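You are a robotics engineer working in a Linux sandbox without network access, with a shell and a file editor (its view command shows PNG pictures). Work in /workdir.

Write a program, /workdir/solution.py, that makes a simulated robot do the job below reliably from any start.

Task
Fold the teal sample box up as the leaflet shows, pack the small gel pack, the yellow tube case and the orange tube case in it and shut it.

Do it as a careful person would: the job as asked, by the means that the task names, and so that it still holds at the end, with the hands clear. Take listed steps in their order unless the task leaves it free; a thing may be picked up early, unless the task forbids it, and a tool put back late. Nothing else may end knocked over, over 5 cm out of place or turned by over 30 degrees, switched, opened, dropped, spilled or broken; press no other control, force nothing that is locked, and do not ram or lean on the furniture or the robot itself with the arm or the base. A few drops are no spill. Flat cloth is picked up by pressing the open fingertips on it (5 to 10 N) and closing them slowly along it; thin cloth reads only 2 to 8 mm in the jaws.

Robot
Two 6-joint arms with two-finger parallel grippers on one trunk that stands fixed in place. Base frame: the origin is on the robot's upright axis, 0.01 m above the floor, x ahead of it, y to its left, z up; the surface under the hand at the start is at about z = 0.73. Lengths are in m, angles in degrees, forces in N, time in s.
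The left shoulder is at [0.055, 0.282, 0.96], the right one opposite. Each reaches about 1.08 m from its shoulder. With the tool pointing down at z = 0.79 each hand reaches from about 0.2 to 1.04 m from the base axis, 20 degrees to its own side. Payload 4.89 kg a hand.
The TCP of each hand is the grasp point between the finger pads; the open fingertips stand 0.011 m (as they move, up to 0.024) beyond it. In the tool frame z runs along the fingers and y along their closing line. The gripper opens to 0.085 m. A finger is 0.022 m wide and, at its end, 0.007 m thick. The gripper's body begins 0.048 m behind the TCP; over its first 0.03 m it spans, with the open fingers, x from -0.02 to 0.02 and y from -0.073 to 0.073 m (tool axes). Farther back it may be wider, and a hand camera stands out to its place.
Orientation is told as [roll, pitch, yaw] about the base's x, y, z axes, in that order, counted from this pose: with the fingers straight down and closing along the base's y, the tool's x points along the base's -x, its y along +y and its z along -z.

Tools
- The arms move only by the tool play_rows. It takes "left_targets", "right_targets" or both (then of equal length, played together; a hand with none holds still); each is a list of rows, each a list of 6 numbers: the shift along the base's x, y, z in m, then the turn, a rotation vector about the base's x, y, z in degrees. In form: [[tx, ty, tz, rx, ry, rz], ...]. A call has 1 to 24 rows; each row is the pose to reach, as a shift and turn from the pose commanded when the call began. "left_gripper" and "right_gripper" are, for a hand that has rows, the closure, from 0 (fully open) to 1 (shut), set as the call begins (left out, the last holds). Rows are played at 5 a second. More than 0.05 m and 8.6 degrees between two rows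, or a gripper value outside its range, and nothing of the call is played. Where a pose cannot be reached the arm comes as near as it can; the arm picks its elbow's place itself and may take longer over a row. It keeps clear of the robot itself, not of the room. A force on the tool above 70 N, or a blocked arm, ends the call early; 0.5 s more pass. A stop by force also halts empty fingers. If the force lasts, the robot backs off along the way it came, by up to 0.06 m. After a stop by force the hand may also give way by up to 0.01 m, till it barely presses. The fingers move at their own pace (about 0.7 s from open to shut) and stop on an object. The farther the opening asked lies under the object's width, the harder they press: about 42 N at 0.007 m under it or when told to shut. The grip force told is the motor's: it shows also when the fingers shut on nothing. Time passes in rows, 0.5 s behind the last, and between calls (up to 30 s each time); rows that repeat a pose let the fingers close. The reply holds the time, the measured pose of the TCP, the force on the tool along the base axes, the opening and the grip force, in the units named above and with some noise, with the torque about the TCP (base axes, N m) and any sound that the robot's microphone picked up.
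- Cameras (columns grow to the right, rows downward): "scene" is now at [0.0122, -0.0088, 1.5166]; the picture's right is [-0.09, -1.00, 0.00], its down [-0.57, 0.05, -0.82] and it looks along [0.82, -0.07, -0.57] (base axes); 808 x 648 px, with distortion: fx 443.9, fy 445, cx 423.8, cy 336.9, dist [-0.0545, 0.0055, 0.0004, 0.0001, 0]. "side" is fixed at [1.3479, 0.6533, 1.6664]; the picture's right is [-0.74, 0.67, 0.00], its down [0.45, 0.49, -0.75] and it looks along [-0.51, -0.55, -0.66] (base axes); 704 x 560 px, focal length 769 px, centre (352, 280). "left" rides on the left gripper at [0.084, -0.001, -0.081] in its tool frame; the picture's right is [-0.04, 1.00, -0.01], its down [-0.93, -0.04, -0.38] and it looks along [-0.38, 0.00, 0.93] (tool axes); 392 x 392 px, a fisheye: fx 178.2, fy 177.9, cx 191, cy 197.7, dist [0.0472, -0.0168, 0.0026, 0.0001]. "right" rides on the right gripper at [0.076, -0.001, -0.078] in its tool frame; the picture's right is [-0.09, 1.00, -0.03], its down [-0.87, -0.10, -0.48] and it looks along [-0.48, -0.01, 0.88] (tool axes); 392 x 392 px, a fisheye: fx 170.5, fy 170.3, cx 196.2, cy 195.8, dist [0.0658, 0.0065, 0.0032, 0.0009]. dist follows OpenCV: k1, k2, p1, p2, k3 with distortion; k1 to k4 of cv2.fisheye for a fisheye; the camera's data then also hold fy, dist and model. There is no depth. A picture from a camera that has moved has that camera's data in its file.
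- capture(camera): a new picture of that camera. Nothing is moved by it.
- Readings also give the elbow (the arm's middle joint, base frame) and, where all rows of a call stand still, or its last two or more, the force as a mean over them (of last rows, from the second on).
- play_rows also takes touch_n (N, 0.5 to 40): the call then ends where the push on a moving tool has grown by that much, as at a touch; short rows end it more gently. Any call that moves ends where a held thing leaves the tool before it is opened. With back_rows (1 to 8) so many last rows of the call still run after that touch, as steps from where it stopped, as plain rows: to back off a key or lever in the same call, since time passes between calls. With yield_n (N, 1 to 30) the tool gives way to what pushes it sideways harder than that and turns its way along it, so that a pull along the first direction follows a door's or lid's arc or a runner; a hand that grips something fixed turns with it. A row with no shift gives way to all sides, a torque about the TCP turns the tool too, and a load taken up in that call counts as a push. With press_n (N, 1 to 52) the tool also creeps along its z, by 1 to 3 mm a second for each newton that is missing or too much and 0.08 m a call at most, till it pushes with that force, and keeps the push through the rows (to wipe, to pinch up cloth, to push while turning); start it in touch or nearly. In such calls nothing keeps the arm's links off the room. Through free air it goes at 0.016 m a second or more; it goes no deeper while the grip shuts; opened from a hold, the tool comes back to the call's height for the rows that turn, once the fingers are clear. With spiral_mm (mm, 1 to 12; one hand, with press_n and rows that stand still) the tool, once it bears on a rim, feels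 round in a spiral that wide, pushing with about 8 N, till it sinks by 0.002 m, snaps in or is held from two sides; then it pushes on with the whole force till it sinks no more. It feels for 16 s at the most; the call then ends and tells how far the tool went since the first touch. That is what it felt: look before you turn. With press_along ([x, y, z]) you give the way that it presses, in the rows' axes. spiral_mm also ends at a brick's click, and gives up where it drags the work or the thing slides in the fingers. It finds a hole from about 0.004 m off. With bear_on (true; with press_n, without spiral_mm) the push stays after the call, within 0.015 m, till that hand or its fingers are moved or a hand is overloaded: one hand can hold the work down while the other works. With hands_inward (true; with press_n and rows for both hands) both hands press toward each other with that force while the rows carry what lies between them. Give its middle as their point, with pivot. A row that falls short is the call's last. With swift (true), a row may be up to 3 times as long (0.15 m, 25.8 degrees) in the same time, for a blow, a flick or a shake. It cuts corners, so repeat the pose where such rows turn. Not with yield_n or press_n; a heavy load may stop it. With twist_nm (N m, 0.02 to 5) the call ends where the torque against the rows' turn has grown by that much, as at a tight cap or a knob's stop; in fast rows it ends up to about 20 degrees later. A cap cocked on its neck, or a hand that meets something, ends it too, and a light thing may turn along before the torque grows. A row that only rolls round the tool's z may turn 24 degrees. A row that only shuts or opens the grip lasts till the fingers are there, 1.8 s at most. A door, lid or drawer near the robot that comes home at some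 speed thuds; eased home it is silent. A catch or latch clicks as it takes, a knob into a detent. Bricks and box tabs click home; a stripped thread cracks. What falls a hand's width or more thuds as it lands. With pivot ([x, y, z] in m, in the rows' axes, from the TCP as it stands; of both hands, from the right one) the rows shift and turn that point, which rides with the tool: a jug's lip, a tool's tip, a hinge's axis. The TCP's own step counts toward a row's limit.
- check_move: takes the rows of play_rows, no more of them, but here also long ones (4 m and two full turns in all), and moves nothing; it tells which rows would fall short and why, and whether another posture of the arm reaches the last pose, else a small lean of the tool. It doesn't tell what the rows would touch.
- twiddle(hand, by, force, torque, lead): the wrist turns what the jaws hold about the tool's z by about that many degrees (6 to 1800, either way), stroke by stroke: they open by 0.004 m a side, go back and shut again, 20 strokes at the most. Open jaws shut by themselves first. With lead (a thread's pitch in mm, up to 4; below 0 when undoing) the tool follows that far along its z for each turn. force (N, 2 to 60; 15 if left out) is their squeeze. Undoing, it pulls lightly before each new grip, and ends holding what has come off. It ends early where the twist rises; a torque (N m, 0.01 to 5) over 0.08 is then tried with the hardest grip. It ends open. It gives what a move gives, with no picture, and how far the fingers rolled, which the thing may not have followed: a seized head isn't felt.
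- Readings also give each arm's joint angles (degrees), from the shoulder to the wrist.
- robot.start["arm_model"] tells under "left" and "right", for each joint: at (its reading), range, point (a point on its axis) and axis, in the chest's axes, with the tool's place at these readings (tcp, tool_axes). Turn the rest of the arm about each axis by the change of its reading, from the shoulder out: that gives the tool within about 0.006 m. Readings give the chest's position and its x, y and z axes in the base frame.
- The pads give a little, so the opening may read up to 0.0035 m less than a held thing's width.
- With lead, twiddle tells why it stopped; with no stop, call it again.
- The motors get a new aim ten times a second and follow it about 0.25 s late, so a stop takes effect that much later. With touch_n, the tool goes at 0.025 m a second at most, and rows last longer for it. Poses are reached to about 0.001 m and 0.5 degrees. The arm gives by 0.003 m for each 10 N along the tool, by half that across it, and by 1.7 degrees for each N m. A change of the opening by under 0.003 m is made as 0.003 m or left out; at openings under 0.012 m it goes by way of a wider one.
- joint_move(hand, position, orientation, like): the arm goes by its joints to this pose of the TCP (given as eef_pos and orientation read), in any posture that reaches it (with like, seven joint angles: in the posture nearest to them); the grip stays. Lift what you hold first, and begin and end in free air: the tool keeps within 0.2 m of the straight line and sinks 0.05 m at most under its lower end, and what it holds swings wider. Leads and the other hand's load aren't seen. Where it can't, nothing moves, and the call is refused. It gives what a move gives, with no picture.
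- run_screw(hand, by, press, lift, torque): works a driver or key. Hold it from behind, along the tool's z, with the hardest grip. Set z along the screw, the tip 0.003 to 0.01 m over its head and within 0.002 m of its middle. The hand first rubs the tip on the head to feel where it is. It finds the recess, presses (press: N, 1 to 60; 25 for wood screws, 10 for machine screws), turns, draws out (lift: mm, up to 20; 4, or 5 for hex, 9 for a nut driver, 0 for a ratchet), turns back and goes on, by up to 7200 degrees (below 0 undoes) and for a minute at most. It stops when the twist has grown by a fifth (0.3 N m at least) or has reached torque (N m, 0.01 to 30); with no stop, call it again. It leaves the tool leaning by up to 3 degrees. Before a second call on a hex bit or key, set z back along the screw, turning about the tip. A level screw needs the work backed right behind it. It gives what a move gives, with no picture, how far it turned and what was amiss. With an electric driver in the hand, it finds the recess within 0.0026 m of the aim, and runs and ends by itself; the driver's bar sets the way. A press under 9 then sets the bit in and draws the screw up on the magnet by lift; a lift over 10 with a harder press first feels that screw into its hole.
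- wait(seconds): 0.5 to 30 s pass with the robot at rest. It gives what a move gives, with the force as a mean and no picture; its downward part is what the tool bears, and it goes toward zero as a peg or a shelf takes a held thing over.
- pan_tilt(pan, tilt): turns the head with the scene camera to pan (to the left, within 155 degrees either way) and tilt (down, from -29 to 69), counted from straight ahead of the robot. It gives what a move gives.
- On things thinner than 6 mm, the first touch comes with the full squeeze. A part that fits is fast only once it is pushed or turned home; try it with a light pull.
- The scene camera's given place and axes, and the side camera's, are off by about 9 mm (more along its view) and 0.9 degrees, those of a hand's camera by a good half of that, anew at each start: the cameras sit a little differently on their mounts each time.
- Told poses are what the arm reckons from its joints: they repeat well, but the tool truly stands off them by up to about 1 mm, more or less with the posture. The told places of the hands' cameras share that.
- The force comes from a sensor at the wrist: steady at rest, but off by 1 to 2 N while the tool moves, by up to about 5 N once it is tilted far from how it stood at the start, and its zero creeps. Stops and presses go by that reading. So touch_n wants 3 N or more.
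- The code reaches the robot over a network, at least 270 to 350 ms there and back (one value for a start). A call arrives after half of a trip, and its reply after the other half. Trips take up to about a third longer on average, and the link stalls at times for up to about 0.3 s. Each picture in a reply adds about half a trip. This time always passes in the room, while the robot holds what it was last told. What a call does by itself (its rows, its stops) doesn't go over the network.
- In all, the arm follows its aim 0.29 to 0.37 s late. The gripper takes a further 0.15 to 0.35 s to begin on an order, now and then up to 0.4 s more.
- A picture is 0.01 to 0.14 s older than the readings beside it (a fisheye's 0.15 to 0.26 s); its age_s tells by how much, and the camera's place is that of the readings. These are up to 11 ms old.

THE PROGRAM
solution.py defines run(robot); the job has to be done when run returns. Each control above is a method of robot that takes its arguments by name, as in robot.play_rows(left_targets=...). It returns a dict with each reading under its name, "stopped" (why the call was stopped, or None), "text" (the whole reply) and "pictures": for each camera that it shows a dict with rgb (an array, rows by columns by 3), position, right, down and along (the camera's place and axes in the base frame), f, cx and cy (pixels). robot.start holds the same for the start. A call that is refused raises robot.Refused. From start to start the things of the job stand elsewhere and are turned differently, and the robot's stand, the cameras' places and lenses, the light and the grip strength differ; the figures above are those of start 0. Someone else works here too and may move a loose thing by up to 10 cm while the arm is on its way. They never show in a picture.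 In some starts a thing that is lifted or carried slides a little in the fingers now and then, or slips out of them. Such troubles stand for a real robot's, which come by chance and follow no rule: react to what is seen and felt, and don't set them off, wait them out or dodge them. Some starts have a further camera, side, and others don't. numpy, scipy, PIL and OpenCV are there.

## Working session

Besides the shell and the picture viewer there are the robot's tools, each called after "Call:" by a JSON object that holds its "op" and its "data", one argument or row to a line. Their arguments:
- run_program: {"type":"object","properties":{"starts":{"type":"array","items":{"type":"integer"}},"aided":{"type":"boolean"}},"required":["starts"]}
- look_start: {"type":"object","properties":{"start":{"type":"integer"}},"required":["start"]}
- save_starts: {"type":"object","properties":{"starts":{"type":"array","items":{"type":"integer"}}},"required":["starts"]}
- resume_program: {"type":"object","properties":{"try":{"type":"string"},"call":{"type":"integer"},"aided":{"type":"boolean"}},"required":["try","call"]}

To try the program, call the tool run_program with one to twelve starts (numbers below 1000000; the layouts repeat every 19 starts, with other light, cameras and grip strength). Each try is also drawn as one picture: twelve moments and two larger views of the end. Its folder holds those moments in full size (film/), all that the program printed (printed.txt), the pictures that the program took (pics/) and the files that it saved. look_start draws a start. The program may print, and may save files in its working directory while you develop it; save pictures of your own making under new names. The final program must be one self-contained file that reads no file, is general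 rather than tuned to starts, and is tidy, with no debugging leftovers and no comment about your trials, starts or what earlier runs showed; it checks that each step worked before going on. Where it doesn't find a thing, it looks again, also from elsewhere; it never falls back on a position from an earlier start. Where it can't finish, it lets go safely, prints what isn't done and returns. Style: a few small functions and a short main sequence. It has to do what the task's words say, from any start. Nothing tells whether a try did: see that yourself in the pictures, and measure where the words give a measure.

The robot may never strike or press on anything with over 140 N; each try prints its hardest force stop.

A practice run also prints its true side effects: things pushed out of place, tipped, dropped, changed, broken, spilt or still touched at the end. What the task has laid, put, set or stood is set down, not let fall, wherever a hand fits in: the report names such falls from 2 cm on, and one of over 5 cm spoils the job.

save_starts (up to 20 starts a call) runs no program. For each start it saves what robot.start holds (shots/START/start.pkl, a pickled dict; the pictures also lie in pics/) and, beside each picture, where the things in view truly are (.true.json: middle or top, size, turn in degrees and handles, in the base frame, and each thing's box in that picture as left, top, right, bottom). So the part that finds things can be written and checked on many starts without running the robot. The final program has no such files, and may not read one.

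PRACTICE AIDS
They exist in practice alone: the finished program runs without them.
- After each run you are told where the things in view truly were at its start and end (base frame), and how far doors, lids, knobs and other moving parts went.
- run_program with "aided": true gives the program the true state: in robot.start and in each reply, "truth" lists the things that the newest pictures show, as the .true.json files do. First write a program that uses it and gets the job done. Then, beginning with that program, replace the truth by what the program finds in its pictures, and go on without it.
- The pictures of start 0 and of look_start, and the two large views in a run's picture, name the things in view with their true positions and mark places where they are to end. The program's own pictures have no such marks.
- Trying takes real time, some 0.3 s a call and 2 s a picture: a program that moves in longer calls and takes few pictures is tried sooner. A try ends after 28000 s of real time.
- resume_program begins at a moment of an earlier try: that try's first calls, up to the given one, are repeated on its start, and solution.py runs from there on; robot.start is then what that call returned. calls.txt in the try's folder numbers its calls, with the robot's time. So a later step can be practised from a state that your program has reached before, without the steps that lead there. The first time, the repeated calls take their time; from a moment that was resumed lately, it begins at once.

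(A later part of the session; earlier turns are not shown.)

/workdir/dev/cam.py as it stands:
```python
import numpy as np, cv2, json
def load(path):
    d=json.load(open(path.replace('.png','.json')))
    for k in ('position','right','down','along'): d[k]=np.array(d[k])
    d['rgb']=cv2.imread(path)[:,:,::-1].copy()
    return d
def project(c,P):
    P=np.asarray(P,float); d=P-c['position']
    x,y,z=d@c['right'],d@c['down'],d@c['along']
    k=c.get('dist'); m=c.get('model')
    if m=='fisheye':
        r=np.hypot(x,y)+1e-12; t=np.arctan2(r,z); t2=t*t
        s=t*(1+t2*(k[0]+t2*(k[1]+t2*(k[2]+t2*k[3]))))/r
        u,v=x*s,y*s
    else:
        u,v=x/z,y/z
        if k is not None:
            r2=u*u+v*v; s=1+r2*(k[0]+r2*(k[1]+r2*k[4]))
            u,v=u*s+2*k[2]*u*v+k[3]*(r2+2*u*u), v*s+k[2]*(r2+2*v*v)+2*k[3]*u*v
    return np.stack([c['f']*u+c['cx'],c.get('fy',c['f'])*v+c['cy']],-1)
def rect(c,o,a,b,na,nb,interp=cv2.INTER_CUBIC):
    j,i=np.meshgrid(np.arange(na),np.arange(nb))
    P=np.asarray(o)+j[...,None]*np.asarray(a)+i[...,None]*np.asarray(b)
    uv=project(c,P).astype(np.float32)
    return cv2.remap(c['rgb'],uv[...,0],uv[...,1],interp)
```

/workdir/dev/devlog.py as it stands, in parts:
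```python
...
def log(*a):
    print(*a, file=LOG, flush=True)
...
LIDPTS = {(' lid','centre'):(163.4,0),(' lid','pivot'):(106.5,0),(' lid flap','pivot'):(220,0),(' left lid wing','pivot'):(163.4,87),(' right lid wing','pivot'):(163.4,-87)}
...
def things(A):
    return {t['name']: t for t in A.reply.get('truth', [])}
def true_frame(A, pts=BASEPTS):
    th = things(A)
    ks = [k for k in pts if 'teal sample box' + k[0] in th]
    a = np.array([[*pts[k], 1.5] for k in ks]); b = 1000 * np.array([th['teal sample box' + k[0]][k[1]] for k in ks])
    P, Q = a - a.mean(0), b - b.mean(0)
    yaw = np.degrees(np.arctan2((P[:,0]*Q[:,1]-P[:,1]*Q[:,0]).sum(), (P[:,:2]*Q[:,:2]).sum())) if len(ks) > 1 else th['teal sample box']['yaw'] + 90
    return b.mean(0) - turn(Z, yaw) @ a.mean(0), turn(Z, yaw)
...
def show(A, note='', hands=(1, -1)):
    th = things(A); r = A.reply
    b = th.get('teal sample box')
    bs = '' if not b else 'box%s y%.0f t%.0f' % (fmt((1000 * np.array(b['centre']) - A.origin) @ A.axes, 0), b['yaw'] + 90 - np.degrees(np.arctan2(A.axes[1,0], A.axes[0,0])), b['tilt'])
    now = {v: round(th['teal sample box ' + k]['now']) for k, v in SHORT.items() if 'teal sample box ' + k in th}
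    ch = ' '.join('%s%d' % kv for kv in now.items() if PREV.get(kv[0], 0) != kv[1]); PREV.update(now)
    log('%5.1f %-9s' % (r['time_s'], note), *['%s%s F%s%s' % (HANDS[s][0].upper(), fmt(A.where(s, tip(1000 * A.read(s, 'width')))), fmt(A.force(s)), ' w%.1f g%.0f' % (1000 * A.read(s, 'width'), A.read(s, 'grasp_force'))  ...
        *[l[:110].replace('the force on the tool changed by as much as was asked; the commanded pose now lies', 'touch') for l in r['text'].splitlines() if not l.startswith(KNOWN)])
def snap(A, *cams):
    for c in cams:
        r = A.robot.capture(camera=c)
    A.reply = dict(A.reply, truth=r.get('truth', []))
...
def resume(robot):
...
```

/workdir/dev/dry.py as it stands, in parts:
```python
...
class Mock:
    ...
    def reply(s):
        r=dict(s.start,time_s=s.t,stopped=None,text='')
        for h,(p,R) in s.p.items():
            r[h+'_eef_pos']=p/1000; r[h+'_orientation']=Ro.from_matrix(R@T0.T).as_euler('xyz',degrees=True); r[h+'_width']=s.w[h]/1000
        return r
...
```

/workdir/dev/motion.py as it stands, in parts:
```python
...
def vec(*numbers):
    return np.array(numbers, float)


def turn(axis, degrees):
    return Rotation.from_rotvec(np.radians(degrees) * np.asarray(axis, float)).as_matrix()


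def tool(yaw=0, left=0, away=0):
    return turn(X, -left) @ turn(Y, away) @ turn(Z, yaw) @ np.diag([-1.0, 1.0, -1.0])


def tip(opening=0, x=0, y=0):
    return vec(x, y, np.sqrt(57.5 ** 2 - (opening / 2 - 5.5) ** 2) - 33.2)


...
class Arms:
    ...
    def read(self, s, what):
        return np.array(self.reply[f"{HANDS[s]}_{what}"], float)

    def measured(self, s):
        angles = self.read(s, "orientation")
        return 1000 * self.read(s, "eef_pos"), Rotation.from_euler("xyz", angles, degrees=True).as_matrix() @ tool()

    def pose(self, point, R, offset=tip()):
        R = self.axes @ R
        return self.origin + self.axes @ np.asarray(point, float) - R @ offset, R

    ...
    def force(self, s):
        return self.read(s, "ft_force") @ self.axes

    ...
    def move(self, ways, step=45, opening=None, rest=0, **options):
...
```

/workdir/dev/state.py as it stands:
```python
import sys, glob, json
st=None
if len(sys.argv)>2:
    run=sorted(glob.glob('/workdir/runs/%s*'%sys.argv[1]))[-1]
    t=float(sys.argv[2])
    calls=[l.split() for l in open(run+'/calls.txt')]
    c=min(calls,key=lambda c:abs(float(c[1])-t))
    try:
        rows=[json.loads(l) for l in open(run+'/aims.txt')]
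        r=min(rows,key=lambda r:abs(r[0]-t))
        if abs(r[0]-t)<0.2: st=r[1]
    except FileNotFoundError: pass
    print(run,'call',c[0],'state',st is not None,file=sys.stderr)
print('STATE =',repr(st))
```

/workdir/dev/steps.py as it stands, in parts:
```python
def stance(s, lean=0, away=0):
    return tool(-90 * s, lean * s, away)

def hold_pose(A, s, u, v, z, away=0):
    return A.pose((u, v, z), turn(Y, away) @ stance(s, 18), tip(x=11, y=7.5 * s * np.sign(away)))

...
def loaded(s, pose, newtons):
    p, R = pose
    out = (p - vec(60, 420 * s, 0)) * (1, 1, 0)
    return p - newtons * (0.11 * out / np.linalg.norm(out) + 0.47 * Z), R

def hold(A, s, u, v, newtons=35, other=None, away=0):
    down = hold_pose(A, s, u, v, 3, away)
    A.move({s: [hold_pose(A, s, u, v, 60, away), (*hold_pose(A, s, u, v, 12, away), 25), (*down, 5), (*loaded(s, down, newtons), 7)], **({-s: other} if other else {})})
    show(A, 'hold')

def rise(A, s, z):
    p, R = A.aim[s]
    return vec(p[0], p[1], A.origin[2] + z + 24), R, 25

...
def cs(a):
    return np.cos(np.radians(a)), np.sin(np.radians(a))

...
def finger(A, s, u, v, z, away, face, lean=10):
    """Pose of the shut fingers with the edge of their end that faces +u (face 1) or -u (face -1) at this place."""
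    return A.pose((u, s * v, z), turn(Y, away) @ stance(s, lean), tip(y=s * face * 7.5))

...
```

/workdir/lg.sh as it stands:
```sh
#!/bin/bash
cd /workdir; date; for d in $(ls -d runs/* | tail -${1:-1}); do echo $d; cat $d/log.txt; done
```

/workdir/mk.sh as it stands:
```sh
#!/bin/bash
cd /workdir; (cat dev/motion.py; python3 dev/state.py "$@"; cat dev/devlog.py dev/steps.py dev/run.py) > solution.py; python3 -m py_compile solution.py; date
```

Call:
{"op": "resume_program", "data": {
  "try": "023_start0",
  "call": 57,
  "aided": true
}}

```text
start 0: the program ran to its end; ended at 169 s after 21 calls; force stops 0; side effects: the hand isn't clear of sb box; picture: runs/028_start0/film.png
truly, at the start (base frame, m): teal sample box middle [0.756, 0.013, 0.732], turned -100.0 degrees; small gel pack middle [0.74, 0.238, 0.739]; teal sample box inside top [0.757, 0.012, 0.733], turned -100.0 degrees; yellow tube case middle [0.891, -0.203, 0.741], turned -7.0 degrees; orange tube case middle [0.666, -0.204, 0.741], turned -158.0 degrees; teal sample box left front ear middle [0.691, 0.14, 0.732], turned to -0.0 degrees (shut 90.0, open 0.0); teal sample box left side middle [0.776, 0.125, 0.732], turned to 0.0 degrees (shut 90.0, open 0.0); teal sample box wall top middle [0.647, 0.032, 0.732], turned to -0.0 degrees (shut 90.0, open 0.0); teal sample box inner wall middle [0.622, 0.037, 0.732], turned to 0.0 degrees (shut 90.0, open 0.0); teal sample box front wall middle [0.673, 0.028, 0.732], turned to -0.0 degrees (shut 90.0, open 0.0); teal sample box left back ear middle [0.858, 0.11, 0.732], turned to 0.0 degrees (shut 90.0, open 0.0); teal sample box back wall middle [0.838, -0.003, 0.732], turned to -0.0 degrees (shut 90.0, open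 0.0); teal sample box right front ear middle [0.65, -0.084, 0.732], turned to -0.0 degrees (shut 90.0, open 0.0); teal sample box left lid wing middle [0.937, 0.085, 0.732], turned to 0.0 degrees (shut 90.0, open 0.0); teal sample box right side middle [0.735, -0.1, 0.732], turned to 0.0 degrees (shut 90.0, open 0.0); teal lab t-shirt middle [0.96, 0.484, 0.776], its own corners (two of the hem, then the upper outer ends) [[1.002, 0.582, 0.732], [0.984, 0.551, 0.732], [0.921, 0.582, 0.761], [0.934, 0.58, 0.734]], the middle of its top edge [0.938, 0.426, 0.809], 12% lying open
truly, at the end (base frame, m): teal sample box middle [0.692, 0.006, 0.732], turned -96.0 degrees; small gel pack middle [0.74, 0.238, 0.739]; teal sample box inside top [0.693, 0.006, 0.733], turned -96.0 degrees; yellow tube case middle [0.891, -0.203, 0.741], turned -7.0 degrees; orange tube case middle [0.666, -0.204, 0.741], turned -158.0 degrees; teal sample box front wall middle [0.63, 0.013, 0.754], turned to 89.5 degrees (shut 90.0, open 0.0); teal sample box inner wall middle [0.637, 0.012, 0.756], turned to 98.9 degrees (shut 90.0, open 0.0); teal sample box wall top middle [0.634, 0.013, 0.777], turned to 80.0 degrees (shut 90.0, open 0.0); teal sample box left front ear middle [0.641, 0.075, 0.754], turned to 89.6 degrees (shut 90.0, open 0.0); teal sample box right front ear middle [0.627, -0.05, 0.754], turned to 89.6 degrees (shut 90.0, open 0.0); teal sample box right side middle [0.682, -0.084, 0.754], turned to 90.3 degrees (shut 90.0, open 0.0); teal sample box left side middle [0.702, 0.097, 0.754], turned to 89.9 degrees (shut 90.0, open 0.0); teal sample box right back ear middle [0.743, -0.066, 0.754], turned to 88.9 degrees (shut 90.0, open 0.0); teal sample box left back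 ear middle [0.756, 0.066, 0.754], turned to 91.8 degrees (shut 90.0, open 0.0); teal sample box back wall middle [0.776, -0.003, 0.732], turned to -0.0 degrees (shut 90.0, open 0.0); teal sample box lid middle [0.854, -0.011, 0.732], turned to 0.0 degrees (shut 90.0, open 0.0)
truly, parts that move: teal sample box left front ear turns from 90 (shut) to 0 (open) degrees: -0 at the start, -0 to 90.1 on the way, 89.6 at the end; teal sample box left side turns from 90 (shut) to 0 (open) degrees: 0 at the start, 0 to 90 on the way, 89.9 at the end; teal sample box wall top turns from 90 (shut) to 0 (open) degrees: -0 at the start, -0 to 98.6 on the way, 80 at the end; teal sample box inner wall turns from 90 (shut) to 0 (open) degrees: 0 at the start, 0 to 110.4 on the way, 98.9 at the end; teal sample box front wall turns from 90 (shut) to 0 (open) degrees: -0 at the start, -0 to 90.6 on the way, 89.5 at the end; teal sample box left back ear turns from 90 (shut) to 0 (open) degrees: 0 at the start, 0 to 92.1 on the way, 91.8 at the end; teal sample box back wall turns from 90 (shut) to 0 (open) degrees: -0 at the start, -1.1 to -0 on the way, -0 at the end; teal sample box right front ear turns from 90 (shut) to 0 (open) degrees: -0 at the start, -0 to 91.1 on the way, 89.6 at the end
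```

```bash
cd /workdir && ./lg.sh
```

```text
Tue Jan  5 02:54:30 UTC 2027
runs/028_start0
143.7 open      L(12.4 91.9 5.9) F(-0.7 -0.1 0.0) w19.9 g0 R(-26.5 0.1 23.6) F(0.7 -0.2 3.5) box(-2 0 1) y0 t0 LS90 RS90 LFE90 RFE90 LBE92 RBE89 FW90 WT98 IW38
145.3 up        L(14.9 91.3 57.4) F(-0.4 0.3 -0.3) w19.9 g0 R(-26.6 0.2 23.6) F(0.8 -0.1 3.0) box(-2 0 1) y0 t0 
149.8 backed    L(-71.7 5.6 10.0) F(-5.5 2.0 1.7) R(-25.2 -0.6 22.7) F(3.2 -1.4 0.8) box(2 -4 1) y-3 t0 IW41
151.0 u-38      L(-71.5 5.5 10.0) F(-4.3 1.2 1.5) R(-29.8 -0.7 18.9) F(2.6 -0.9 4.1) box(2 -4 1) y-3 t0 IW50
152.2 u-42      L(-71.5 5.5 9.9) F(-3.7 0.9 0.8) R(-32.3 -0.3 17.4) F(6.0 -1.6 7.5) box(2 -4 1) y-3 t0 IW57
153.4 u-46      L(-72.8 5.1 10.2) F(-8.6 0.8 2.2) R(-33.8 -0.7 17.4) F(13.2 -0.9 8.0) box(1 -5 1) y-3 t0 IW58
154.7 u-50      L(-74.4 4.4 10.1) F(-14.0 2.4 2.3) R(-35.6 -1.5 17.2) F(17.2 -2.5 6.9) box(-1 -6 1) y-4 t0 IW59
155.9 u-55      L(-75.3 6.0 10.1) F(-17.9 6.1 2.3) R(-39.8 -3.7 17.3) F(20.0 -7.7 5.1) box(-4 -18 1) y-16 t0 FW89 WT97 IW62
157.2 u-60      L(-77.9 5.6 10.0) F(-25.9 6.5 3.9) R(-42.8 -4.1 18.3) F(27.1 -6.7 1.4) box(-6 -19 4) y-16 t3 
158.5 u-65      L(-79.0 5.6 9.4) F(-28.3 7.7 3.2) R(-45.6 -4.7 20.5) F(29.5 -8.2 2.3) box(-7 -23 12) y-20 t11 WT94 IW66 BW-1
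159.7 u-70      L(-79.1 5.3 9.3) F(-29.9 4.6 2.9) R(-50.2 -3.5 21.4) F(32.1 -5.3 2.0) box(-7 -24 13) y-20 t12 WT74 IW98
161.0 u-75      L(-81.0 5.1 9.3) F(-35.9 3.9 3.6) R(-54.2 -3.7 21.1) F(35.0 -3.6 -0.5) box(-10 -25 14) y-21 t13 FW90 WT70 IW108
162.2 u-80      L(-80.6 6.8 7.2) F(-33.6 10.0 1.3) R(-59.0 -5.9 21.5) F(34.5 -11.9 0.6) box(-25 -46 20) y-42 t19 IW110
163.4 u-85      L(-80.3 9.2 5.6) F(-29.5 18.0 -4.9) R(-64.2 -8.0 22.7) F(29.6 -19.4 4.8) box(-45 -56 24) y-59 t21 
165.6 u-45      L(-69.9 4.6 10.4) F(0.5 -0.8 0.0) R(-39.5 0.3 13.8) F(-0.9 -1.0 -0.6) box(4 -8 1) y-2 t0 WT80 IW99 BW0
166.8 u-30      L(-69.9 4.6 10.4) F(0.4 -0.8 0.2) R(-24.7 -0.7 25.4) F(-1.1 -0.1 -0.6) box(4 -8 1) y-2 t0 
166.8           L(-69.9 4.6 10.4) F(0.4 -0.8 0.2) R(-24.7 -0.7 25.4) F(-1.1 -0.1 -0.6) box(4 -8 1) y-2 t0 
```

```bash
cd /workdir
cat > dev/run.py <<'E'


def run(robot):
    A = resume(robot)
    s = -1
    A.move({1: [A.pose((30, 95, 70), tool(-150, 12))]}, opening=0)
    hold(A, 1, 35, 8, 55, away=5)
    for u, z in ((-38, 21), (-40, 15), (-46, 13), (-52, 14), (-58, 16), (-64, 18), (-70, 19), (-76, 19), (-82, 17), (-45, 15), (-30, 30)):
        A.move({s: [finger(A, s, u, 0, z, 15, -1, 22)]})
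        show(A, 'u%d' % u)
    A.move({s: [finger(A, s, -40, 0, 62, 0, 0, 22), finger(A, s, -57, 0, 62, 0, 0, 22)]})
    for z in (55, 51, 47, 43, 60):
        A.move({s: [finger(A, s, -57, 0, z, 0, 0, 22)]})
        show(A, 'z%d' % z)
    snap(A, 'scene', 'right', 'side')
    show(A)
E
./mk.sh 028 145.3; python3 dev/dry.py
```

```text
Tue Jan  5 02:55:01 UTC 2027
call 2 t6 rows 16: clear 2 at row 7 spheres (7, 11) reach 759 738 ['hold', 'run']
call 3 t7 rows 1: clear 8 at row 0 spheres (11, 9) reach 753 734 ['run', '<module>']
call 4 t8 rows 1: clear 8 at row 0 spheres (11, 10) reach 753 733 ['run', '<module>']
call 5 t9 rows 1: clear 9 at row 0 spheres (11, 10) reach 753 728 ['run', '<module>']
call 6 t10 rows 1: clear 10 at row 0 spheres (11, 10) reach 753 722 ['run', '<module>']
call 7 t11 rows 1: clear 13 at row 0 spheres (11, 10) reach 753 717 ['run', '<module>']
call 8 t12 rows 1: clear 16 at row 0 spheres (12, 10) reach 753 712 ['run', '<module>']
call 9 t13 rows 1: clear 17 at row 0 spheres (12, 11) reach 753 707 ['run', '<module>']
call 10 t15 rows 1: clear 17 at row 0 spheres (12, 11) reach 753 702 ['run', '<module>']
call 11 t16 rows 1: clear 18 at row 0 spheres (12, 11) reach 753 697 ['run', '<module>']
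call 12 t17 rows 1: clear 9 at row 0 spheres (11, 10) reach 753 728 ['run', '<module>']
call 13 t18 rows 1: clear 5 at row 0 spheres (11, 8) reach 753 741 ['run', '<module>']
call 14 t19 rows 3: clear 9 at row 0 spheres (12, 8) reach 753 706 ['run', '<module>']
call 15 t20 rows 1: clear 24 at row 0 spheres (12, 8) reach 753 656 ['run', '<module>']
call 16 t22 rows 1: clear 24 at row 0 spheres (12, 8) reach 753 656 ['run', '<module>']
call 17 t23 rows 1: clear 24 at row 0 spheres (12, 8) reach 753 656 ['run', '<module>']
call 18 t24 rows 1: clear 23 at row 0 spheres (12, 10) reach 753 656 ['run', '<module>']
call 19 t25 rows 1: clear 24 at row 0 spheres (12, 7) reach 753 656 ['run', '<module>']
calls 19 time 25/workdir/runs/028_start0 call 61 state True
```

```bash
cd /workdir && sed -i 's/turn(Y, away) @ stance(s, 18), tip(x=11/turn(Y, away) @ stance(s, 24), tip(x=11/' dev/steps.py && sed -i 's/hold(A, 1, 35, 8, 55, away=5)/A.move({1: [hold_pose(A, 1, 35, 30, 60)]}); hold(A, 1, 35, 14, 55)/' dev/run.py && ./mk.sh 028 145.3; LIMIT=15 python3 dev/dry.py
```

```text
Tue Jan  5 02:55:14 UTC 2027
call 3 t7 rows 9: clear 11 at row 0 spheres (7, 11) reach 732 738 ['hold', 'run']
calls 20 time 26/workdir/runs/028_start0 call 61 state True
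```

Call:
{"op": "resume_program", "data": {
  "try": "028_start0",
  "call": 61,
  "aided": true
}}

```text
start 0: the program ran to its end; ended at 177 s after 23 calls; force stops 0; side effects: sb box is still touched; sb box inner is still touched; picture: runs/029_start0/film.png
truly, at the start (base frame, m): teal sample box middle [0.756, 0.013, 0.732], turned -100.0 degrees; small gel pack middle [0.74, 0.238, 0.739]; teal sample box inside top [0.757, 0.012, 0.733], turned -100.0 degrees; yellow tube case middle [0.891, -0.203, 0.741], turned -7.0 degrees; orange tube case middle [0.666, -0.204, 0.741], turned -158.0 degrees; teal sample box left front ear middle [0.691, 0.14, 0.732], turned to -0.0 degrees (shut 90.0, open 0.0); teal sample box left side middle [0.776, 0.125, 0.732], turned to 0.0 degrees (shut 90.0, open 0.0); teal sample box wall top middle [0.647, 0.032, 0.732], turned to -0.0 degrees (shut 90.0, open 0.0); teal sample box inner wall middle [0.622, 0.037, 0.732], turned to 0.0 degrees (shut 90.0, open 0.0); teal sample box front wall middle [0.673, 0.028, 0.732], turned to -0.0 degrees (shut 90.0, open 0.0); teal sample box left back ear middle [0.858, 0.11, 0.732], turned to 0.0 degrees (shut 90.0, open 0.0); teal sample box back wall middle [0.838, -0.003, 0.732], turned to -0.0 degrees (shut 90.0, open 0.0); teal sample box right front ear middle [0.65, -0.084, 0.732], turned to -0.0 degrees (shut 90.0, open 0.0); teal sample box left lid wing middle [0.937, 0.085, 0.732], turned to 0.0 degrees (shut 90.0, open 0.0); teal sample box right side middle [0.735, -0.1, 0.732], turned to 0.0 degrees (shut 90.0, open 0.0); teal lab t-shirt middle [0.96, 0.484, 0.776], its own corners (two of the hem, then the upper outer ends)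 [[1.002, 0.582, 0.732], [0.984, 0.551, 0.732], [0.921, 0.582, 0.761], [0.934, 0.58, 0.734]], the middle of its top edge [0.938, 0.426, 0.809], 12% lying open
truly, at the end (base frame, m): teal sample box middle [0.673, 0.017, 0.732], turned -96.0 degrees; small gel pack middle [0.74, 0.238, 0.739]; teal sample box inside top [0.674, 0.017, 0.733], turned -96.0 degrees; yellow tube case middle [0.891, -0.203, 0.741], turned -7.0 degrees; orange tube case middle [0.666, -0.204, 0.741], turned -158.0 degrees; teal sample box inner wall middle [0.602, 0.025, 0.781], turned to 47.5 degrees (shut 90.0, open 0.0); teal sample box back wall middle [0.756, 0.008, 0.732], turned to 0.2 degrees (shut 90.0, open 0.0); teal sample box left back ear middle [0.737, 0.078, 0.756], turned to 91.9 degrees (shut 90.0, open 0.0); teal sample box wall top middle [0.582, 0.027, 0.768], turned to 60.3 degrees (shut 90.0, open 0.0); teal sample box front wall middle [0.596, 0.026, 0.748], turned to 46.6 degrees (shut 90.0, open 0.0); teal sample box right front ear middle [0.604, -0.04, 0.756], turned to 83.4 degrees (shut 90.0, open 0.0); teal sample box right back ear middle [0.723, -0.057, 0.756], turned to 89.2 degrees (shut 90.0, open 0.0); teal sample box left side middle [0.683, 0.109, 0.754], turned to 86.6 degrees (shut 90.0, open 0.0); teal sample box left front ear middle [0.619, 0.088, 0.756], turned to 83.7 degrees (shut 90.0, open 0.0); teal sample box right side middle [0.662, -0.075, 0.754], turned to 86.3 degrees (shut 90.0, open 0.0); teal sample box lid middle [0.835, -0.001, 0.732], turned to -0.1 degrees (shut 90.0, open 0.0)
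truly, parts that move: teal sample box left front ear turns from 90 (shut) to 0 (open) degrees: -0 at the start, -0 to 90.1 on the way, 83.7 at the end; teal sample box left side turns from 90 (shut) to 0 (open) degrees: 0 at the start, 0 to 90.4 on the way, 86.6 at the end; teal sample box wall top turns from 90 (shut) to 0 (open) degrees: -0 at the start, -0 to 98.6 on the way, 60.3 at the end; teal sample box inner wall turns from 90 (shut) to 0 (open) degrees: 0 at the start, 0 to 88.2 on the way, 47.5 at the end; teal sample box front wall turns from 90 (shut) to 0 (open) degrees: -0 at the start, -0 to 90.6 on the way, 46.6 at the end; teal sample box left back ear turns from 90 (shut) to 0 (open) degrees: 0 at the start, 0 to 92.1 on the way, 91.9 at the end; teal sample box back wall turns from 90 (shut) to 0 (open) degrees: -0 at the start, -0 to 0.2 on the way, 0.2 at the end; teal sample box right front ear turns from 90 (shut) to 0 (open) degrees: -0 at the start, -0 to 91.1 on the way, 83.4 at the end
```

```bash
cd /workdir && ./lg.sh
```

```text
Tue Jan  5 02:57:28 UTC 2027
runs/029_start0
152.7 hold      L(35.7 4.6 6.8) F(1.1 -3.7 50.7) R(-28.4 -0.1 21.8) F(-1.3 -1.1 0.1) box(-11 1 1) y-1 t0 LS90 RS90 LFE90 RFE90 LBE92 RBE89 FW89 WT97 IW34
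154.0 u-38      L(35.6 4.5 6.8) F(-0.7 -3.9 50.2) R(-31.6 -0.4 18.3) F(2.5 1.2 1.5) box(-11 1 1) y-1 t0 FW88 WT98 IW40
155.2 u-40      L(35.6 4.6 6.8) F(-0.8 -3.5 50.3) R(-33.6 -0.6 11.4) F(2.9 0.0 0.9) box(-11 1 1) y-1 t0 WT97 IW46
156.4 u-46      L(35.6 4.6 6.8) F(-1.1 -3.9 50.5) R(-38.4 -0.5 8.5) F(5.1 -0.4 -0.8) box(-11 1 1) y-1 t0 WT98 IW55
157.6 u-52      L(35.5 4.6 6.8) F(-0.9 -3.7 50.5) R(-43.3 -0.6 10.4) F(8.3 0.7 -1.4) box(-11 1 1) y-1 t0 FW89 WT97 IW61
158.9 u-58      L(35.2 4.7 6.9) F(-2.8 -3.1 52.0) R(-44.7 -1.0 13.1) F(21.2 1.8 -3.5) box(-11 1 1) y-1 t0 IW62
160.1 u-64      L(33.3 4.3 6.7) F(-7.2 -2.6 52.9) R(-47.8 -0.8 15.0) F(27.7 2.1 -4.6) box(-13 0 1) y-1 t0 WT96 IW63
161.3 u-70      L(31.2 4.2 6.7) F(-15.0 -2.5 54.9) R(-51.2 -1.1 17.0) F(33.9 3.5 -4.3) box(-16 1 1) y-2 t0 WT95 IW64
162.6 u-76      L(29.0 3.9 6.7) F(-21.1 -1.9 55.9) R(-54.8 -0.9 18.6) F(42.4 5.6 -3.1) box(-18 1 1) y-2 t0 WT93 IW67
163.8 u-82      L(28.4 3.6 6.8) F(-22.5 -2.1 56.2) R(-58.5 -1.2 19.5) F(46.2 6.2 2.6) box(-19 1 1) y-2 t0 FW88 WT79 IW88
165.1 u-45      L(28.4 3.5 6.8) F(-19.2 -2.6 54.3) R(-40.6 -0.9 11.2) F(0.2 0.4 1.2) box(-19 1 1) y-3 t0 LFE89 RFE89 FW86 WT72 IW73
166.3 u-30      L(30.1 3.9 6.9) F(-11.2 -3.1 53.6) R(-27.7 -0.9 23.8) F(-7.7 -1.7 -3.7) box(-17 1 1) y-2 t0 LS87 RS87 LFE85 RFE85 FW52 WT57 IW45
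170.0 z55       L(30.5 4.0 6.9) F(-14.4 -2.4 53.2) R(-58.5 -0.3 52.5) F(-0.7 0.9 0.8) box(-17 1 1) y-2 t0 RS86 LFE84 RFE84 FW47 WT64 IW51
171.2 z51       L(30.5 4.0 6.9) F(-13.6 -2.4 52.7) R(-58.0 -0.3 50.2) F(-0.6 0.9 5.2) box(-17 1 1) y-2 t0 RS87 FW46 WT65 IW53
172.5 z47       L(30.5 4.0 6.9) F(-13.8 -2.7 53.0) R(-57.1 -0.5 48.0) F(1.1 1.0 8.3) box(-17 1 1) y-2 t0 LS89 RS89 LFE86 RFE86 FW47 IW56
173.7 z43       L(30.5 4.0 6.9) F(-13.7 -2.7 52.7) R(-56.4 -0.3 46.1) F(2.9 1.2 12.4) box(-17 1 1) y-2 t0 LS90 RS90 LFE87 RFE87 FW48 IW58
174.9 z60       L(30.6 4.0 6.9) F(-13.5 -2.8 52.3) R(-58.6 -0.7 56.9) F(-1.3 0.1 -0.7) box(-17 1 1) y-2 t0 LS87 RS86 LFE84 RFE84 FW47 WT60 IW48
174.9           L(30.6 4.0 6.9) F(-13.5 -2.8 52.3) R(-58.6 -0.7 56.9) F(-1.3 0.1 -0.7) box(-17 1 1) y-2 t0 
```

```bash
cd /workdir && cat > dev/run.py <<'E'


def run(robot):
    A = resume(robot)
    s = -1
    at = lambda u, z: A.pose((u, s * 10, z), turn(Y, 8) @ stance(s, 22), tip(x=11, y=-s * 7.5))
    for u, z in ((-33, 22), (-36, 13), (-37, 7), (-37, 0)):
        A.move({s: [at(u, z)]})
        show(A, 'z%d' % z)
    A.move({1: [A.aim[1]]}, opening=20, rest=3)
    show(A, 'open')
    A.move({1: [A.pose((15, 91.5, 58), tool(180, 8))]})
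    show(A, 'up')
    A.move({1: [A.pose((20, 95, 70), tool(-150, 12)), hold_pose(A, 1, 20, 30, 60)]}, opening=0)
    show(A, 'over')
    hold(A, 1, 25, 14, 50)
    for u, z in ((-42, 3), (-48, 5), (-54, 6), (-60, 7), (-66, 8), (-72, 8), (-78, 8), (-84, 8), (-90, 8)):
        A.move({s: [at(u, z)]})
        show(A, 'u%d' % u)
        if A.force(s)[0] > 45: break
    A.move({s: [at(-40, 10), at(-35, 60), at(-63, 60)]})
    for z in (52, 48, 44, 40, 60):
        A.move({s: [at(-66, z)]})
        show(A, 'z%d' % z, [s])
    snap(A, 'scene', 'right', 'side')
    show(A)
E
./mk.sh 027 142.3; LIMIT=12 python3 dev/dry.py; ./mk.sh
```

```text
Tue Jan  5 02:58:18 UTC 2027
call 8 t14 rows 9: clear 11 at row 0 spheres (7, 11) reach 723 710 ['hold', 'run']
calls 23 time 31
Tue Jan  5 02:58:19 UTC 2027/workdir/runs/027_start0 call 59 state True
```

Call:
{"op": "resume_program", "data": {
  "try": "023_start0",
  "call": 57,
  "aided": true
}}

```text
start 0: the program ran to its end; ended at 175 s after 25 calls; force stops 0; side effects: sb box is still touched; picture: runs/030_start0/film.png
truly, at the start (base frame, m): teal sample box middle [0.756, 0.013, 0.732], turned -100.0 degrees; small gel pack middle [0.74, 0.238, 0.739]; teal sample box inside top [0.757, 0.012, 0.733], turned -100.0 degrees; yellow tube case middle [0.891, -0.203, 0.741], turned -7.0 degrees; orange tube case middle [0.666, -0.204, 0.741], turned -158.0 degrees; teal sample box left front ear middle [0.691, 0.14, 0.732], turned to -0.0 degrees (shut 90.0, open 0.0); teal sample box left side middle [0.776, 0.125, 0.732], turned to 0.0 degrees (shut 90.0, open 0.0); teal sample box wall top middle [0.647, 0.032, 0.732], turned to -0.0 degrees (shut 90.0, open 0.0); teal sample box inner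 wall middle [0.622, 0.037, 0.732], turned to 0.0 degrees (shut 90.0, open 0.0); teal sample box front wall middle [0.673, 0.028, 0.732], turned to -0.0 degrees (shut 90.0, open 0.0); teal sample box left back ear middle [0.858, 0.11, 0.732], turned to 0.0 degrees (shut 90.0, open 0.0); teal sample box back wall middle [0.838, -0.003, 0.732], turned to -0.0 degrees (shut 90.0, open 0.0); teal sample box right front ear middle [0.65, -0.084, 0.732], turned to -0.0 degrees (shut 90.0, open 0.0); teal sample box left lid wing middle [0.937, 0.085, 0.732], turned to 0.0 degrees (shut 90.0, open 0.0); teal sample box right side middle [0.735, -0.1, 0.732], turned to 0.0 degrees (shut 90.0, open 0.0); teal lab t-shirt middle [0.96, 0.484, 0.776], its own corners (two of the hem, then the upper outer ends) [[1.002, 0.582, 0.732], [0.984, 0.551, 0.732], [0.921, 0.582, 0.761], [0.934, 0.58, 0.734]], the middle of its top edge [0.938, 0.426, 0.809], 12% lying open
truly, at the end (base frame, m): teal sample box middle [0.68, 0.016, 0.732], turned -96.0 degrees; small gel pack middle [0.74, 0.238, 0.739]; teal sample box inside top [0.682, 0.016, 0.733], turned -96.0 degrees; yellow tube case middle [0.891, -0.203, 0.741], turned -7.0 degrees; orange tube case middle [0.666, -0.204, 0.741], turned -158.0 degrees; teal sample box wall top middle [0.622, 0.023, 0.777], turned to 80.8 degrees (shut 90.0, open 0.0); teal sample box inner wall middle [0.626, 0.022, 0.756], turned to 98.1 degrees (shut 90.0, open 0.0); teal sample box left back ear middle [0.744, 0.075, 0.754], turned to 92.0 degrees (shut 90.0, open 0.0); teal sample box front wall middle [0.619, 0.023, 0.754], turned to 89.4 degrees (shut 90.0, open 0.0); teal sample box back wall middle [0.764, 0.006, 0.732], turned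 to 0.1 degrees (shut 90.0, open 0.0); teal sample box left side middle [0.69, 0.107, 0.754], turned to 89.8 degrees (shut 90.0, open 0.0); teal sample box right back ear middle [0.731, -0.056, 0.754], turned to 89.3 degrees (shut 90.0, open 0.0); teal sample box left front ear middle [0.629, 0.085, 0.754], turned to 89.6 degrees (shut 90.0, open 0.0); teal sample box right side middle [0.67, -0.075, 0.754], turned to 90.3 degrees (shut 90.0, open 0.0); teal sample box lid middle [0.842, -0.002, 0.732], turned to -0.1 degrees (shut 90.0, open 0.0); teal sample box left lid wing middle [0.856, 0.1, 0.732], turned to 0.1 degrees (shut 90.0, open 0.0)
truly, parts that move: teal sample box left front ear turns from 90 (shut) to 0 (open) degrees: -0 at the start, -0 to 90.1 on the way, 89.6 at the end; teal sample box left side turns from 90 (shut) to 0 (open) degrees: 0 at the start, 0 to 90 on the way, 89.8 at the end; teal sample box wall top turns from 90 (shut) to 0 (open) degrees: -0 at the start, -0 to 98.6 on the way, 80.8 at the end; teal sample box inner wall turns from 90 (shut) to 0 (open) degrees: 0 at the start, 0 to 109.2 on the way, 98.1 at the end; teal sample box front wall turns from 90 (shut) to 0 (open) degrees: -0 at the start, -0 to 90.6 on the way, 89.4 at the end; teal sample box left back ear turns from 90 (shut) to 0 (open) degrees: 0 at the start, 0 to 92.1 on the way, 92 at the end; teal sample box back wall turns from 90 (shut) to 0 (open) degrees: -0 at the start, -0 to 0.1 on the way, 0.1 at the end; teal sample box right front ear turns from 90 (shut) to 0 (open) degrees: -0 at the start, -0 to 91.1 on the way, 89.6 at the end
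```

```bash
cd /workdir && ./lg.sh
```

```text
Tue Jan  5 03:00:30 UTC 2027
runs/030_start0
140.9 z22       L(12.8 91.7 5.7) F(-3.2 1.2 3.9) w2.9 g36 R(-24.4 -0.1 24.1) F(1.7 2.1 2.4) box(-1 0 1) y0 t0 LS90 RS90 LFE90 RFE90 LBE92 RBE89 FW90 WT98 IW36
142.1 z13       L(12.6 91.7 5.7) F(-3.9 0.9 3.5) w2.9 g36 R(-27.7 -0.1 15.2) F(2.3 0.3 3.2) box(-1 0 1) y0 t0 IW49
143.3 z7        L(12.6 91.8 5.7) F(-4.1 0.9 2.9) w3.2 g36 R(-27.9 -0.3 9.2) F(1.3 -0.5 3.2) box(-2 0 1) y-1 t0 IW54
144.6 z0        L(12.5 91.9 5.6) F(-2.9 0.9 2.8) w3.2 g37 R(-27.9 0.0 6.5) F(-0.4 1.0 13.1) box(-2 0 1) y-1 t0 IW56
147.3 open      L(12.3 91.8 6.3) F(-0.6 0.2 -0.5) w19.9 g0 R(-28.1 -0.0 6.5) F(-0.9 1.0 13.4) box(-2 0 1) y-1 t0 
148.8 up        L(14.7 91.3 57.8) F(0.0 0.0 -0.3) w19.9 g0 R(-28.1 -0.0 6.5) F(-0.3 0.6 13.1) box(-2 0 1) y-1 t0 
152.3 over      L(20.2 19.4 64.1) F(1.1 -1.1 0.3) R(-28.1 -0.0 6.5) F(-0.6 0.7 13.4) box(-2 0 1) y-1 t0 
155.2 hold      L(25.1 3.5 6.9) F(0.2 -6.4 44.5) R(-28.1 -0.0 6.5) F(1.7 2.1 11.4) box(-2 0 1) y-1 t0 
156.4 u-42      L(25.1 3.6 6.9) F(-0.8 -6.7 45.2) R(-31.3 -0.5 7.1) F(8.3 0.9 5.7) box(-2 0 1) y-1 t0 FW89 WT97 IW61
157.6 u-48      L(24.6 3.6 6.9) F(-2.9 -6.1 46.5) R(-32.1 -0.4 7.4) F(23.1 5.9 -0.5) box(-2 0 1) y-1 t0 WT96 IW63
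158.9 u-54      L(23.5 3.9 6.7) F(-6.5 -5.2 47.8) R(-37.7 -0.6 8.8) F(24.2 4.5 -2.2) box(-4 0 1) y-1 t0 FW88 WT83 IW83
160.1 u-60      L(22.2 3.9 6.5) F(-9.9 -5.1 48.4) R(-42.4 -0.6 9.8) F(29.7 5.0 -4.0) box(-5 1 1) y-1 t0 FW89 WT74 IW96
161.3 u-66      L(20.6 3.7 6.7) F(-15.5 -3.8 51.4) R(-47.6 -0.5 11.5) F(33.3 4.4 -3.0) box(-7 1 1) y-2 t0 WT70 IW106
162.5 u-72      L(18.7 3.1 6.9) F(-20.5 -3.5 52.3) R(-51.3 -0.5 12.1) F(40.1 5.0 -2.5) box(-9 1 1) y-2 t0 FW90 IW109
163.8 u-78      L(16.8 2.6 6.8) F(-26.0 -3.0 53.4) R(-54.1 -1.3 13.1) F(46.9 5.1 -3.5) box(-12 1 1) y-2 t0 WT71
167.8 z52       R(-59.6 -0.8 52.2) F(-1.5 0.2 -0.5) box(-10 1 1) y-2 t0 WT78 IW101
169.0 z48       R(-59.3 -0.7 49.7) F(-0.1 0.6 3.7) box(-10 1 1) y-2 t0 WT81 IW98 heard: click, click
170.3 z44       R(-57.3 -1.1 46.0) F(3.9 0.1 3.0) box(-9 1 1) y-2 t0 FW89
171.5 z40       R(-57.1 -0.9 44.6) F(3.7 -1.5 7.6) box(-9 1 1) y-2 t0 
172.7 z60       R(-59.8 -0.4 59.7) F(-0.4 0.4 -0.3) box(-9 1 1) y-2 t0 
172.7           L(19.0 3.4 6.7) F(-16.5 -4.6 49.3) R(-59.8 -0.4 59.7) F(-0.4 0.4 -0.3) box(-9 1 1) y-2 t0 
```

```bash
cd /workdir
python3 - <<'E'
import sys; sys.path.insert(0,'dev')
import cam, numpy as np, json, cv2, glob
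from PIL import Image
a=Image.open('shots/0/pics/000_scene.png').convert('RGB').crop((328,232,488,352)).resize((960,720),Image.LANCZOS)
f=sorted(glob.glob('runs/030_start0/pics/*_side.png'))[-1]
c=cam.load(f)
o=np.array([0.68,0.016,0.7335]); y=np.radians(-6); U=np.array([np.cos(y),np.sin(y),0]); V=np.array([-np.sin(y),np.cos(y),0])
r=cam.rect(c,o+0.29*U+0.15*V,-V/2400,-U/2400,720,720)
M=Image.new('RGB',(1680,720)); M.paste(a,(0,0)); M.paste(Image.fromarray(r),(960,0)); M.save('tmp/a.png')
E
ls tmp
```

```text
a.png
a.py
aims.txt
leaf.png
log.txt
m0.png
m10.png
mont.py
```

View /workdir/tmp/a.png

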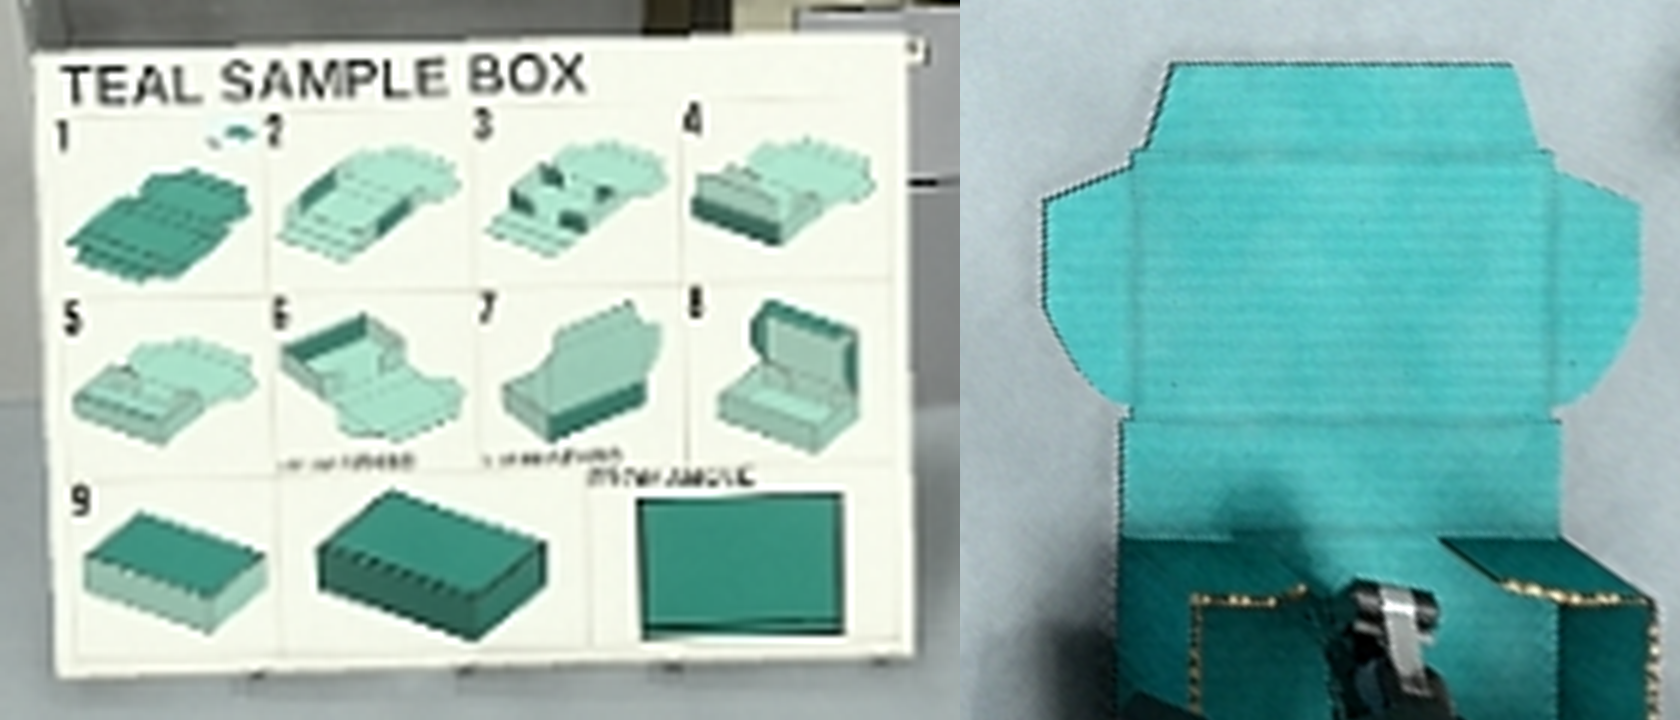

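```bash
cd /workdir && cat >> dev/steps.py <<'E'

def let_go(A, s, z=70):
    p, R = A.measured(s)
    A.move({s: [(p, A.aim[s][1], 9), (vec(p[0], p[1], A.origin[2] + z + 24), A.aim[s][1], 30)]})

def carry_tray(A, s, origin, axes):
    at = lambda z: A.pose((-58, 0, z), stance(s, 0, 0))
    A.move({s: [at(75)]}, opening=36, rest=2)
    A.move({s: [(*at(14), 25)]})
    A.move({s: [at(14)]}, opening=6, rest=3)
    show(A, 'pinched', [s])
    A.origin, A.axes = origin, axes
    A.move({s: [at(14.5)]}, step=15)
    show(A, 'carried', [s])

def edge_tool(A, s, hinge, out, lean=0):
    """Poses of the shut fingers in the plane of a fold: distance out from the hinge, and height."""
    yaw = np.degrees(np.arctan2(out[1], out[0]))
    R = turn(out, -lean * s) @ tool(yaw if out[0] > 0 else yaw - 180 * np.sign(yaw))
    corner = tip(x=11 if out[0] > 0 else -11, y=7.5 * s * np.sign(lean))
    return lambda d, z: A.pose(vec(*hinge, z) + d * out, R, corner)

def edge_lift(A, s, at, r, top=58, preload=6):
    A.move({s: [at(r + 8, 60), (*at(r + 8, 8), 25), (*at(r + 8, -2), 5), (*at(r - preload, -2), 4)]})
    show(A, 'edge', [s])
    heights = [z for z in (1.5, 6, 12, 20, 30, 45, 60, 80, 100, 120, 140) if z < (r - preload) * cs(top)[1] - 2]
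    angles = list(np.degrees(np.arcsin(np.array(heights) / (r - preload)))) + [top]
    A.move({s: [at((r - preload) * cs(a)[0], 0.2 + (r - preload) * cs(a)[1]) for a in angles]})
    show(A, 'lifted', [s])

def raise_back(A, s):
    at = edge_tool(A, s, (61.5, 10 * s), X, 18)
    edge_lift(A, s, at, 194.5, 45)
    A.move({s: [at(160, 135), at(205, 80), at(205, 20)]})
    show(A, 'off', [s])
    A.move({s: [at(194 * cs(a)[0], 194 * cs(a)[1] - 22) for a in (20, 30, 40, 50, 60, 70, 80, 90, 98)]})
    show(A, 'up')
    A.move({s: [at(194 * cs(a)[0], 194 * cs(a)[1] - 22) for a in (85, 70, 55, 40)] + [at(165, 190)]})
    show(A, 'rest', [s])

def rock(A, s):
    at = lambda a: hold_pose(A, s, 61.5 + 100 * cs(a)[0] - 3 * cs(a)[1], 5 * s, 100 * cs(a)[1] + 3 * cs(a)[0], 1e-6)
    p, R = at(80)
    A.move({s: [(p + 100 * Z, R), at(80)] + [at(a) for a in (65, 55, 45, 35, 25, 15, 8, 3, 0)] + [(*loaded(s, at(0), 35), 7)]})
    show(A, 'rocked', [s])

def crease(A, s, hinge, out, r, lean=0):
    at = edge_tool(A, s, hinge, out, lean)
    edge_lift(A, s, at, r)
    A.move({s: [at(r - 6, 0.7 * r), at(r + 5, 18), at(r + 5, 5)]})
    show(A, 'off', [s])
    def push(a):
        c, n = cs(a)
        return at(r * c + 1.5 * n, r * n - 9) if a < 90 else at((r - 9) * c + 1.5 * n, 1.5 + (r - 9) * n - 1.5 * c)
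    A.move({s: [push(a) for a in (25, 40, 55, 70, 90, 110, 130, 150, 165)]})
    show(A, '165', [s])
    A.move({s: [push(a) for a in (175, 185)]}, rest=5)
    show(A, 'over', [s])
    A.move({s: [push(a) for a in (160, 135, 110, 90)] + [at(25, 30), at(25, 70)]})
    show(A, 'free', [s])
E
cat > dev/run.py <<'E'


def run(robot):
    A = resume(robot)
    A.move({-1: [finger(A, -1, -40, 150, 110, 0, 0, 22)]})
    let_go(A, 1)
    A.origin, A.axes = true_frame(A)
    A.move({-1: [A.pose((200, -160, 110), tool(0, -18))]})
    carry_tray(A, 1, vec(630, 0, A.origin[2]), np.eye(3))
    A.origin, A.axes = true_frame(A)
    raise_back(A, -1)
    A.move({1: [A.aim[1]]}, opening=36, rest=3)
    A.move({1: [rise(A, 1, 70), A.pose((-40, 200, 90), stance(1))]})
    rock(A, -1)
    A.move({1: [A.pose((180, 170, 90), stance(1))]}, opening=0)
    snap(A, 'side', 'scene')
    o, ax = true_frame(A, LIDPTS)
    log('shift', (o - A.origin) @ A.axes, np.degrees(np.arctan2(*(A.axes.T @ ax)[[1, 0], 0])))
    A.origin, A.axes = vec(o[0], o[1], A.origin[2]), ax
    crease(A, 1, (180, 87), Y, 35)
    snap(A, 'left', 'side', 'scene')
    show(A)
E
./mk.sh 030 172.7; LIMIT=15 python3 dev/dry.py
```

```text
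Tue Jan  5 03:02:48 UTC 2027
call 8 t18 rows 15: clear 253 at row 0 spheres (18, 20) reach 662 995 ['edge_lift', 'raise_back']
call 9 t22 rows 11: clear 218 at row 10 spheres (18, 20) reach 662 982 ['edge_lift', 'raise_back']
call 10 t23 rows 5: clear 245 at row 0 spheres (18, 20) reach 662 997 ['raise_back', 'run']
call 11 t26 rows 9: clear 60 at row 8 spheres (19, 20) reach 662 977 ['raise_back', 'run']
call 12 t29 rows 9: clear 103 at row 0 spheres (19, 20) reach 662 962 ['raise_back', 'run']
call 13 t30 rows 4: clear 250 at row 0 spheres (19, 20) reach 662 962 ['run', '<module>']
call 14 t33 rows 10: clear 205 at row 6 spheres (18, 20) reach 722 962 ['run', '<module>']
call 15 t39 rows 24: clear 161 at row 10 spheres (22, 4) reach 722 946 ['rock', 'run']
call 17 t42 rows 5: clear 147 at row 4 spheres (22, 22) reach 944 875 ['run', '<module>']
call 18 t45 rows 11: clear 79 at row 10 spheres (22, 22) reach 949 875 ['edge_lift', 'crease']
call 19 t47 rows 5: clear 70 at row 4 spheres (22, 22) reach 951 875 ['edge_lift', 'crease']
call 20 t49 rows 3: clear 83 at row 0 spheres (22, 22) reach 949 875 ['crease', 'run']
call 21 t52 rows 9: clear 30 at row 8 spheres (22, 22) reach 959 875 ['crease', 'run']
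call 22 t54 rows 7: clear 27 at row 1 spheres (22, 22) reach 959 875 ['crease', 'run']
call 23 t56 rows 6: clear 31 at row 0 spheres (22, 22) reach 959 875 ['crease', 'run']
calls 23 time 56/workdir/runs/030_start0 call 79 state True
```

```bash
cd /workdir && python3 - <<'E'
s=open('dev/devlog.py').read()
s=s.replace("    th = things(A)\n    ks =","    th = things(A)\n    if A.reply.get('dry'): return A.origin, A.axes\n    ks =")
open('dev/devlog.py','w').write(s)
s=open('dev/dry.py').read()
s=s.replace("stopped=None,text='')","stopped=None,text='',dry=True)")
open('dev/dry.py','w').write(s)
E
./mk.sh 030 172.7; LIMIT=15 python3 dev/dry.py
```

```text
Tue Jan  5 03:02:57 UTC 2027
call 8 t17 rows 14: clear 150 at row 13 spheres (5, 20) reach 662 907 ['edge_lift', 'raise_back']
call 10 t22 rows 5: clear 128 at row 0 spheres (18, 20) reach 662 910 ['raise_back', 'run']
call 11 t25 rows 9: clear -33 at row 8 spheres (19, 20) reach 662 889 ['raise_back', 'run']
call 12 t28 rows 9: clear -5 at row 0 spheres (19, 20) reach 662 873 ['raise_back', 'run']
calls 23 time 54/workdir/runs/030_start0 call 79 state True
```

```bash
cd /workdir && sed -i 's/A.pose((-58, 0, z), stance(s, 0, 0))/A.pose((-58, 0, z), stance(s, 22, 0))/' dev/steps.py && ./mk.sh 030 172.7; LIMIT=15 python3 dev/dry.py
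```

```text
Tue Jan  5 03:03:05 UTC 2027
call 8 t17 rows 14: clear 160 at row 13 spheres (5, 20) reach 601 907 ['edge_lift', 'raise_back']
call 10 t22 rows 5: clear 162 at row 0 spheres (18, 20) reach 601 910 ['raise_back', 'run']
calls 23 time 54/workdir/runs/030_start0 call 79 state True
```

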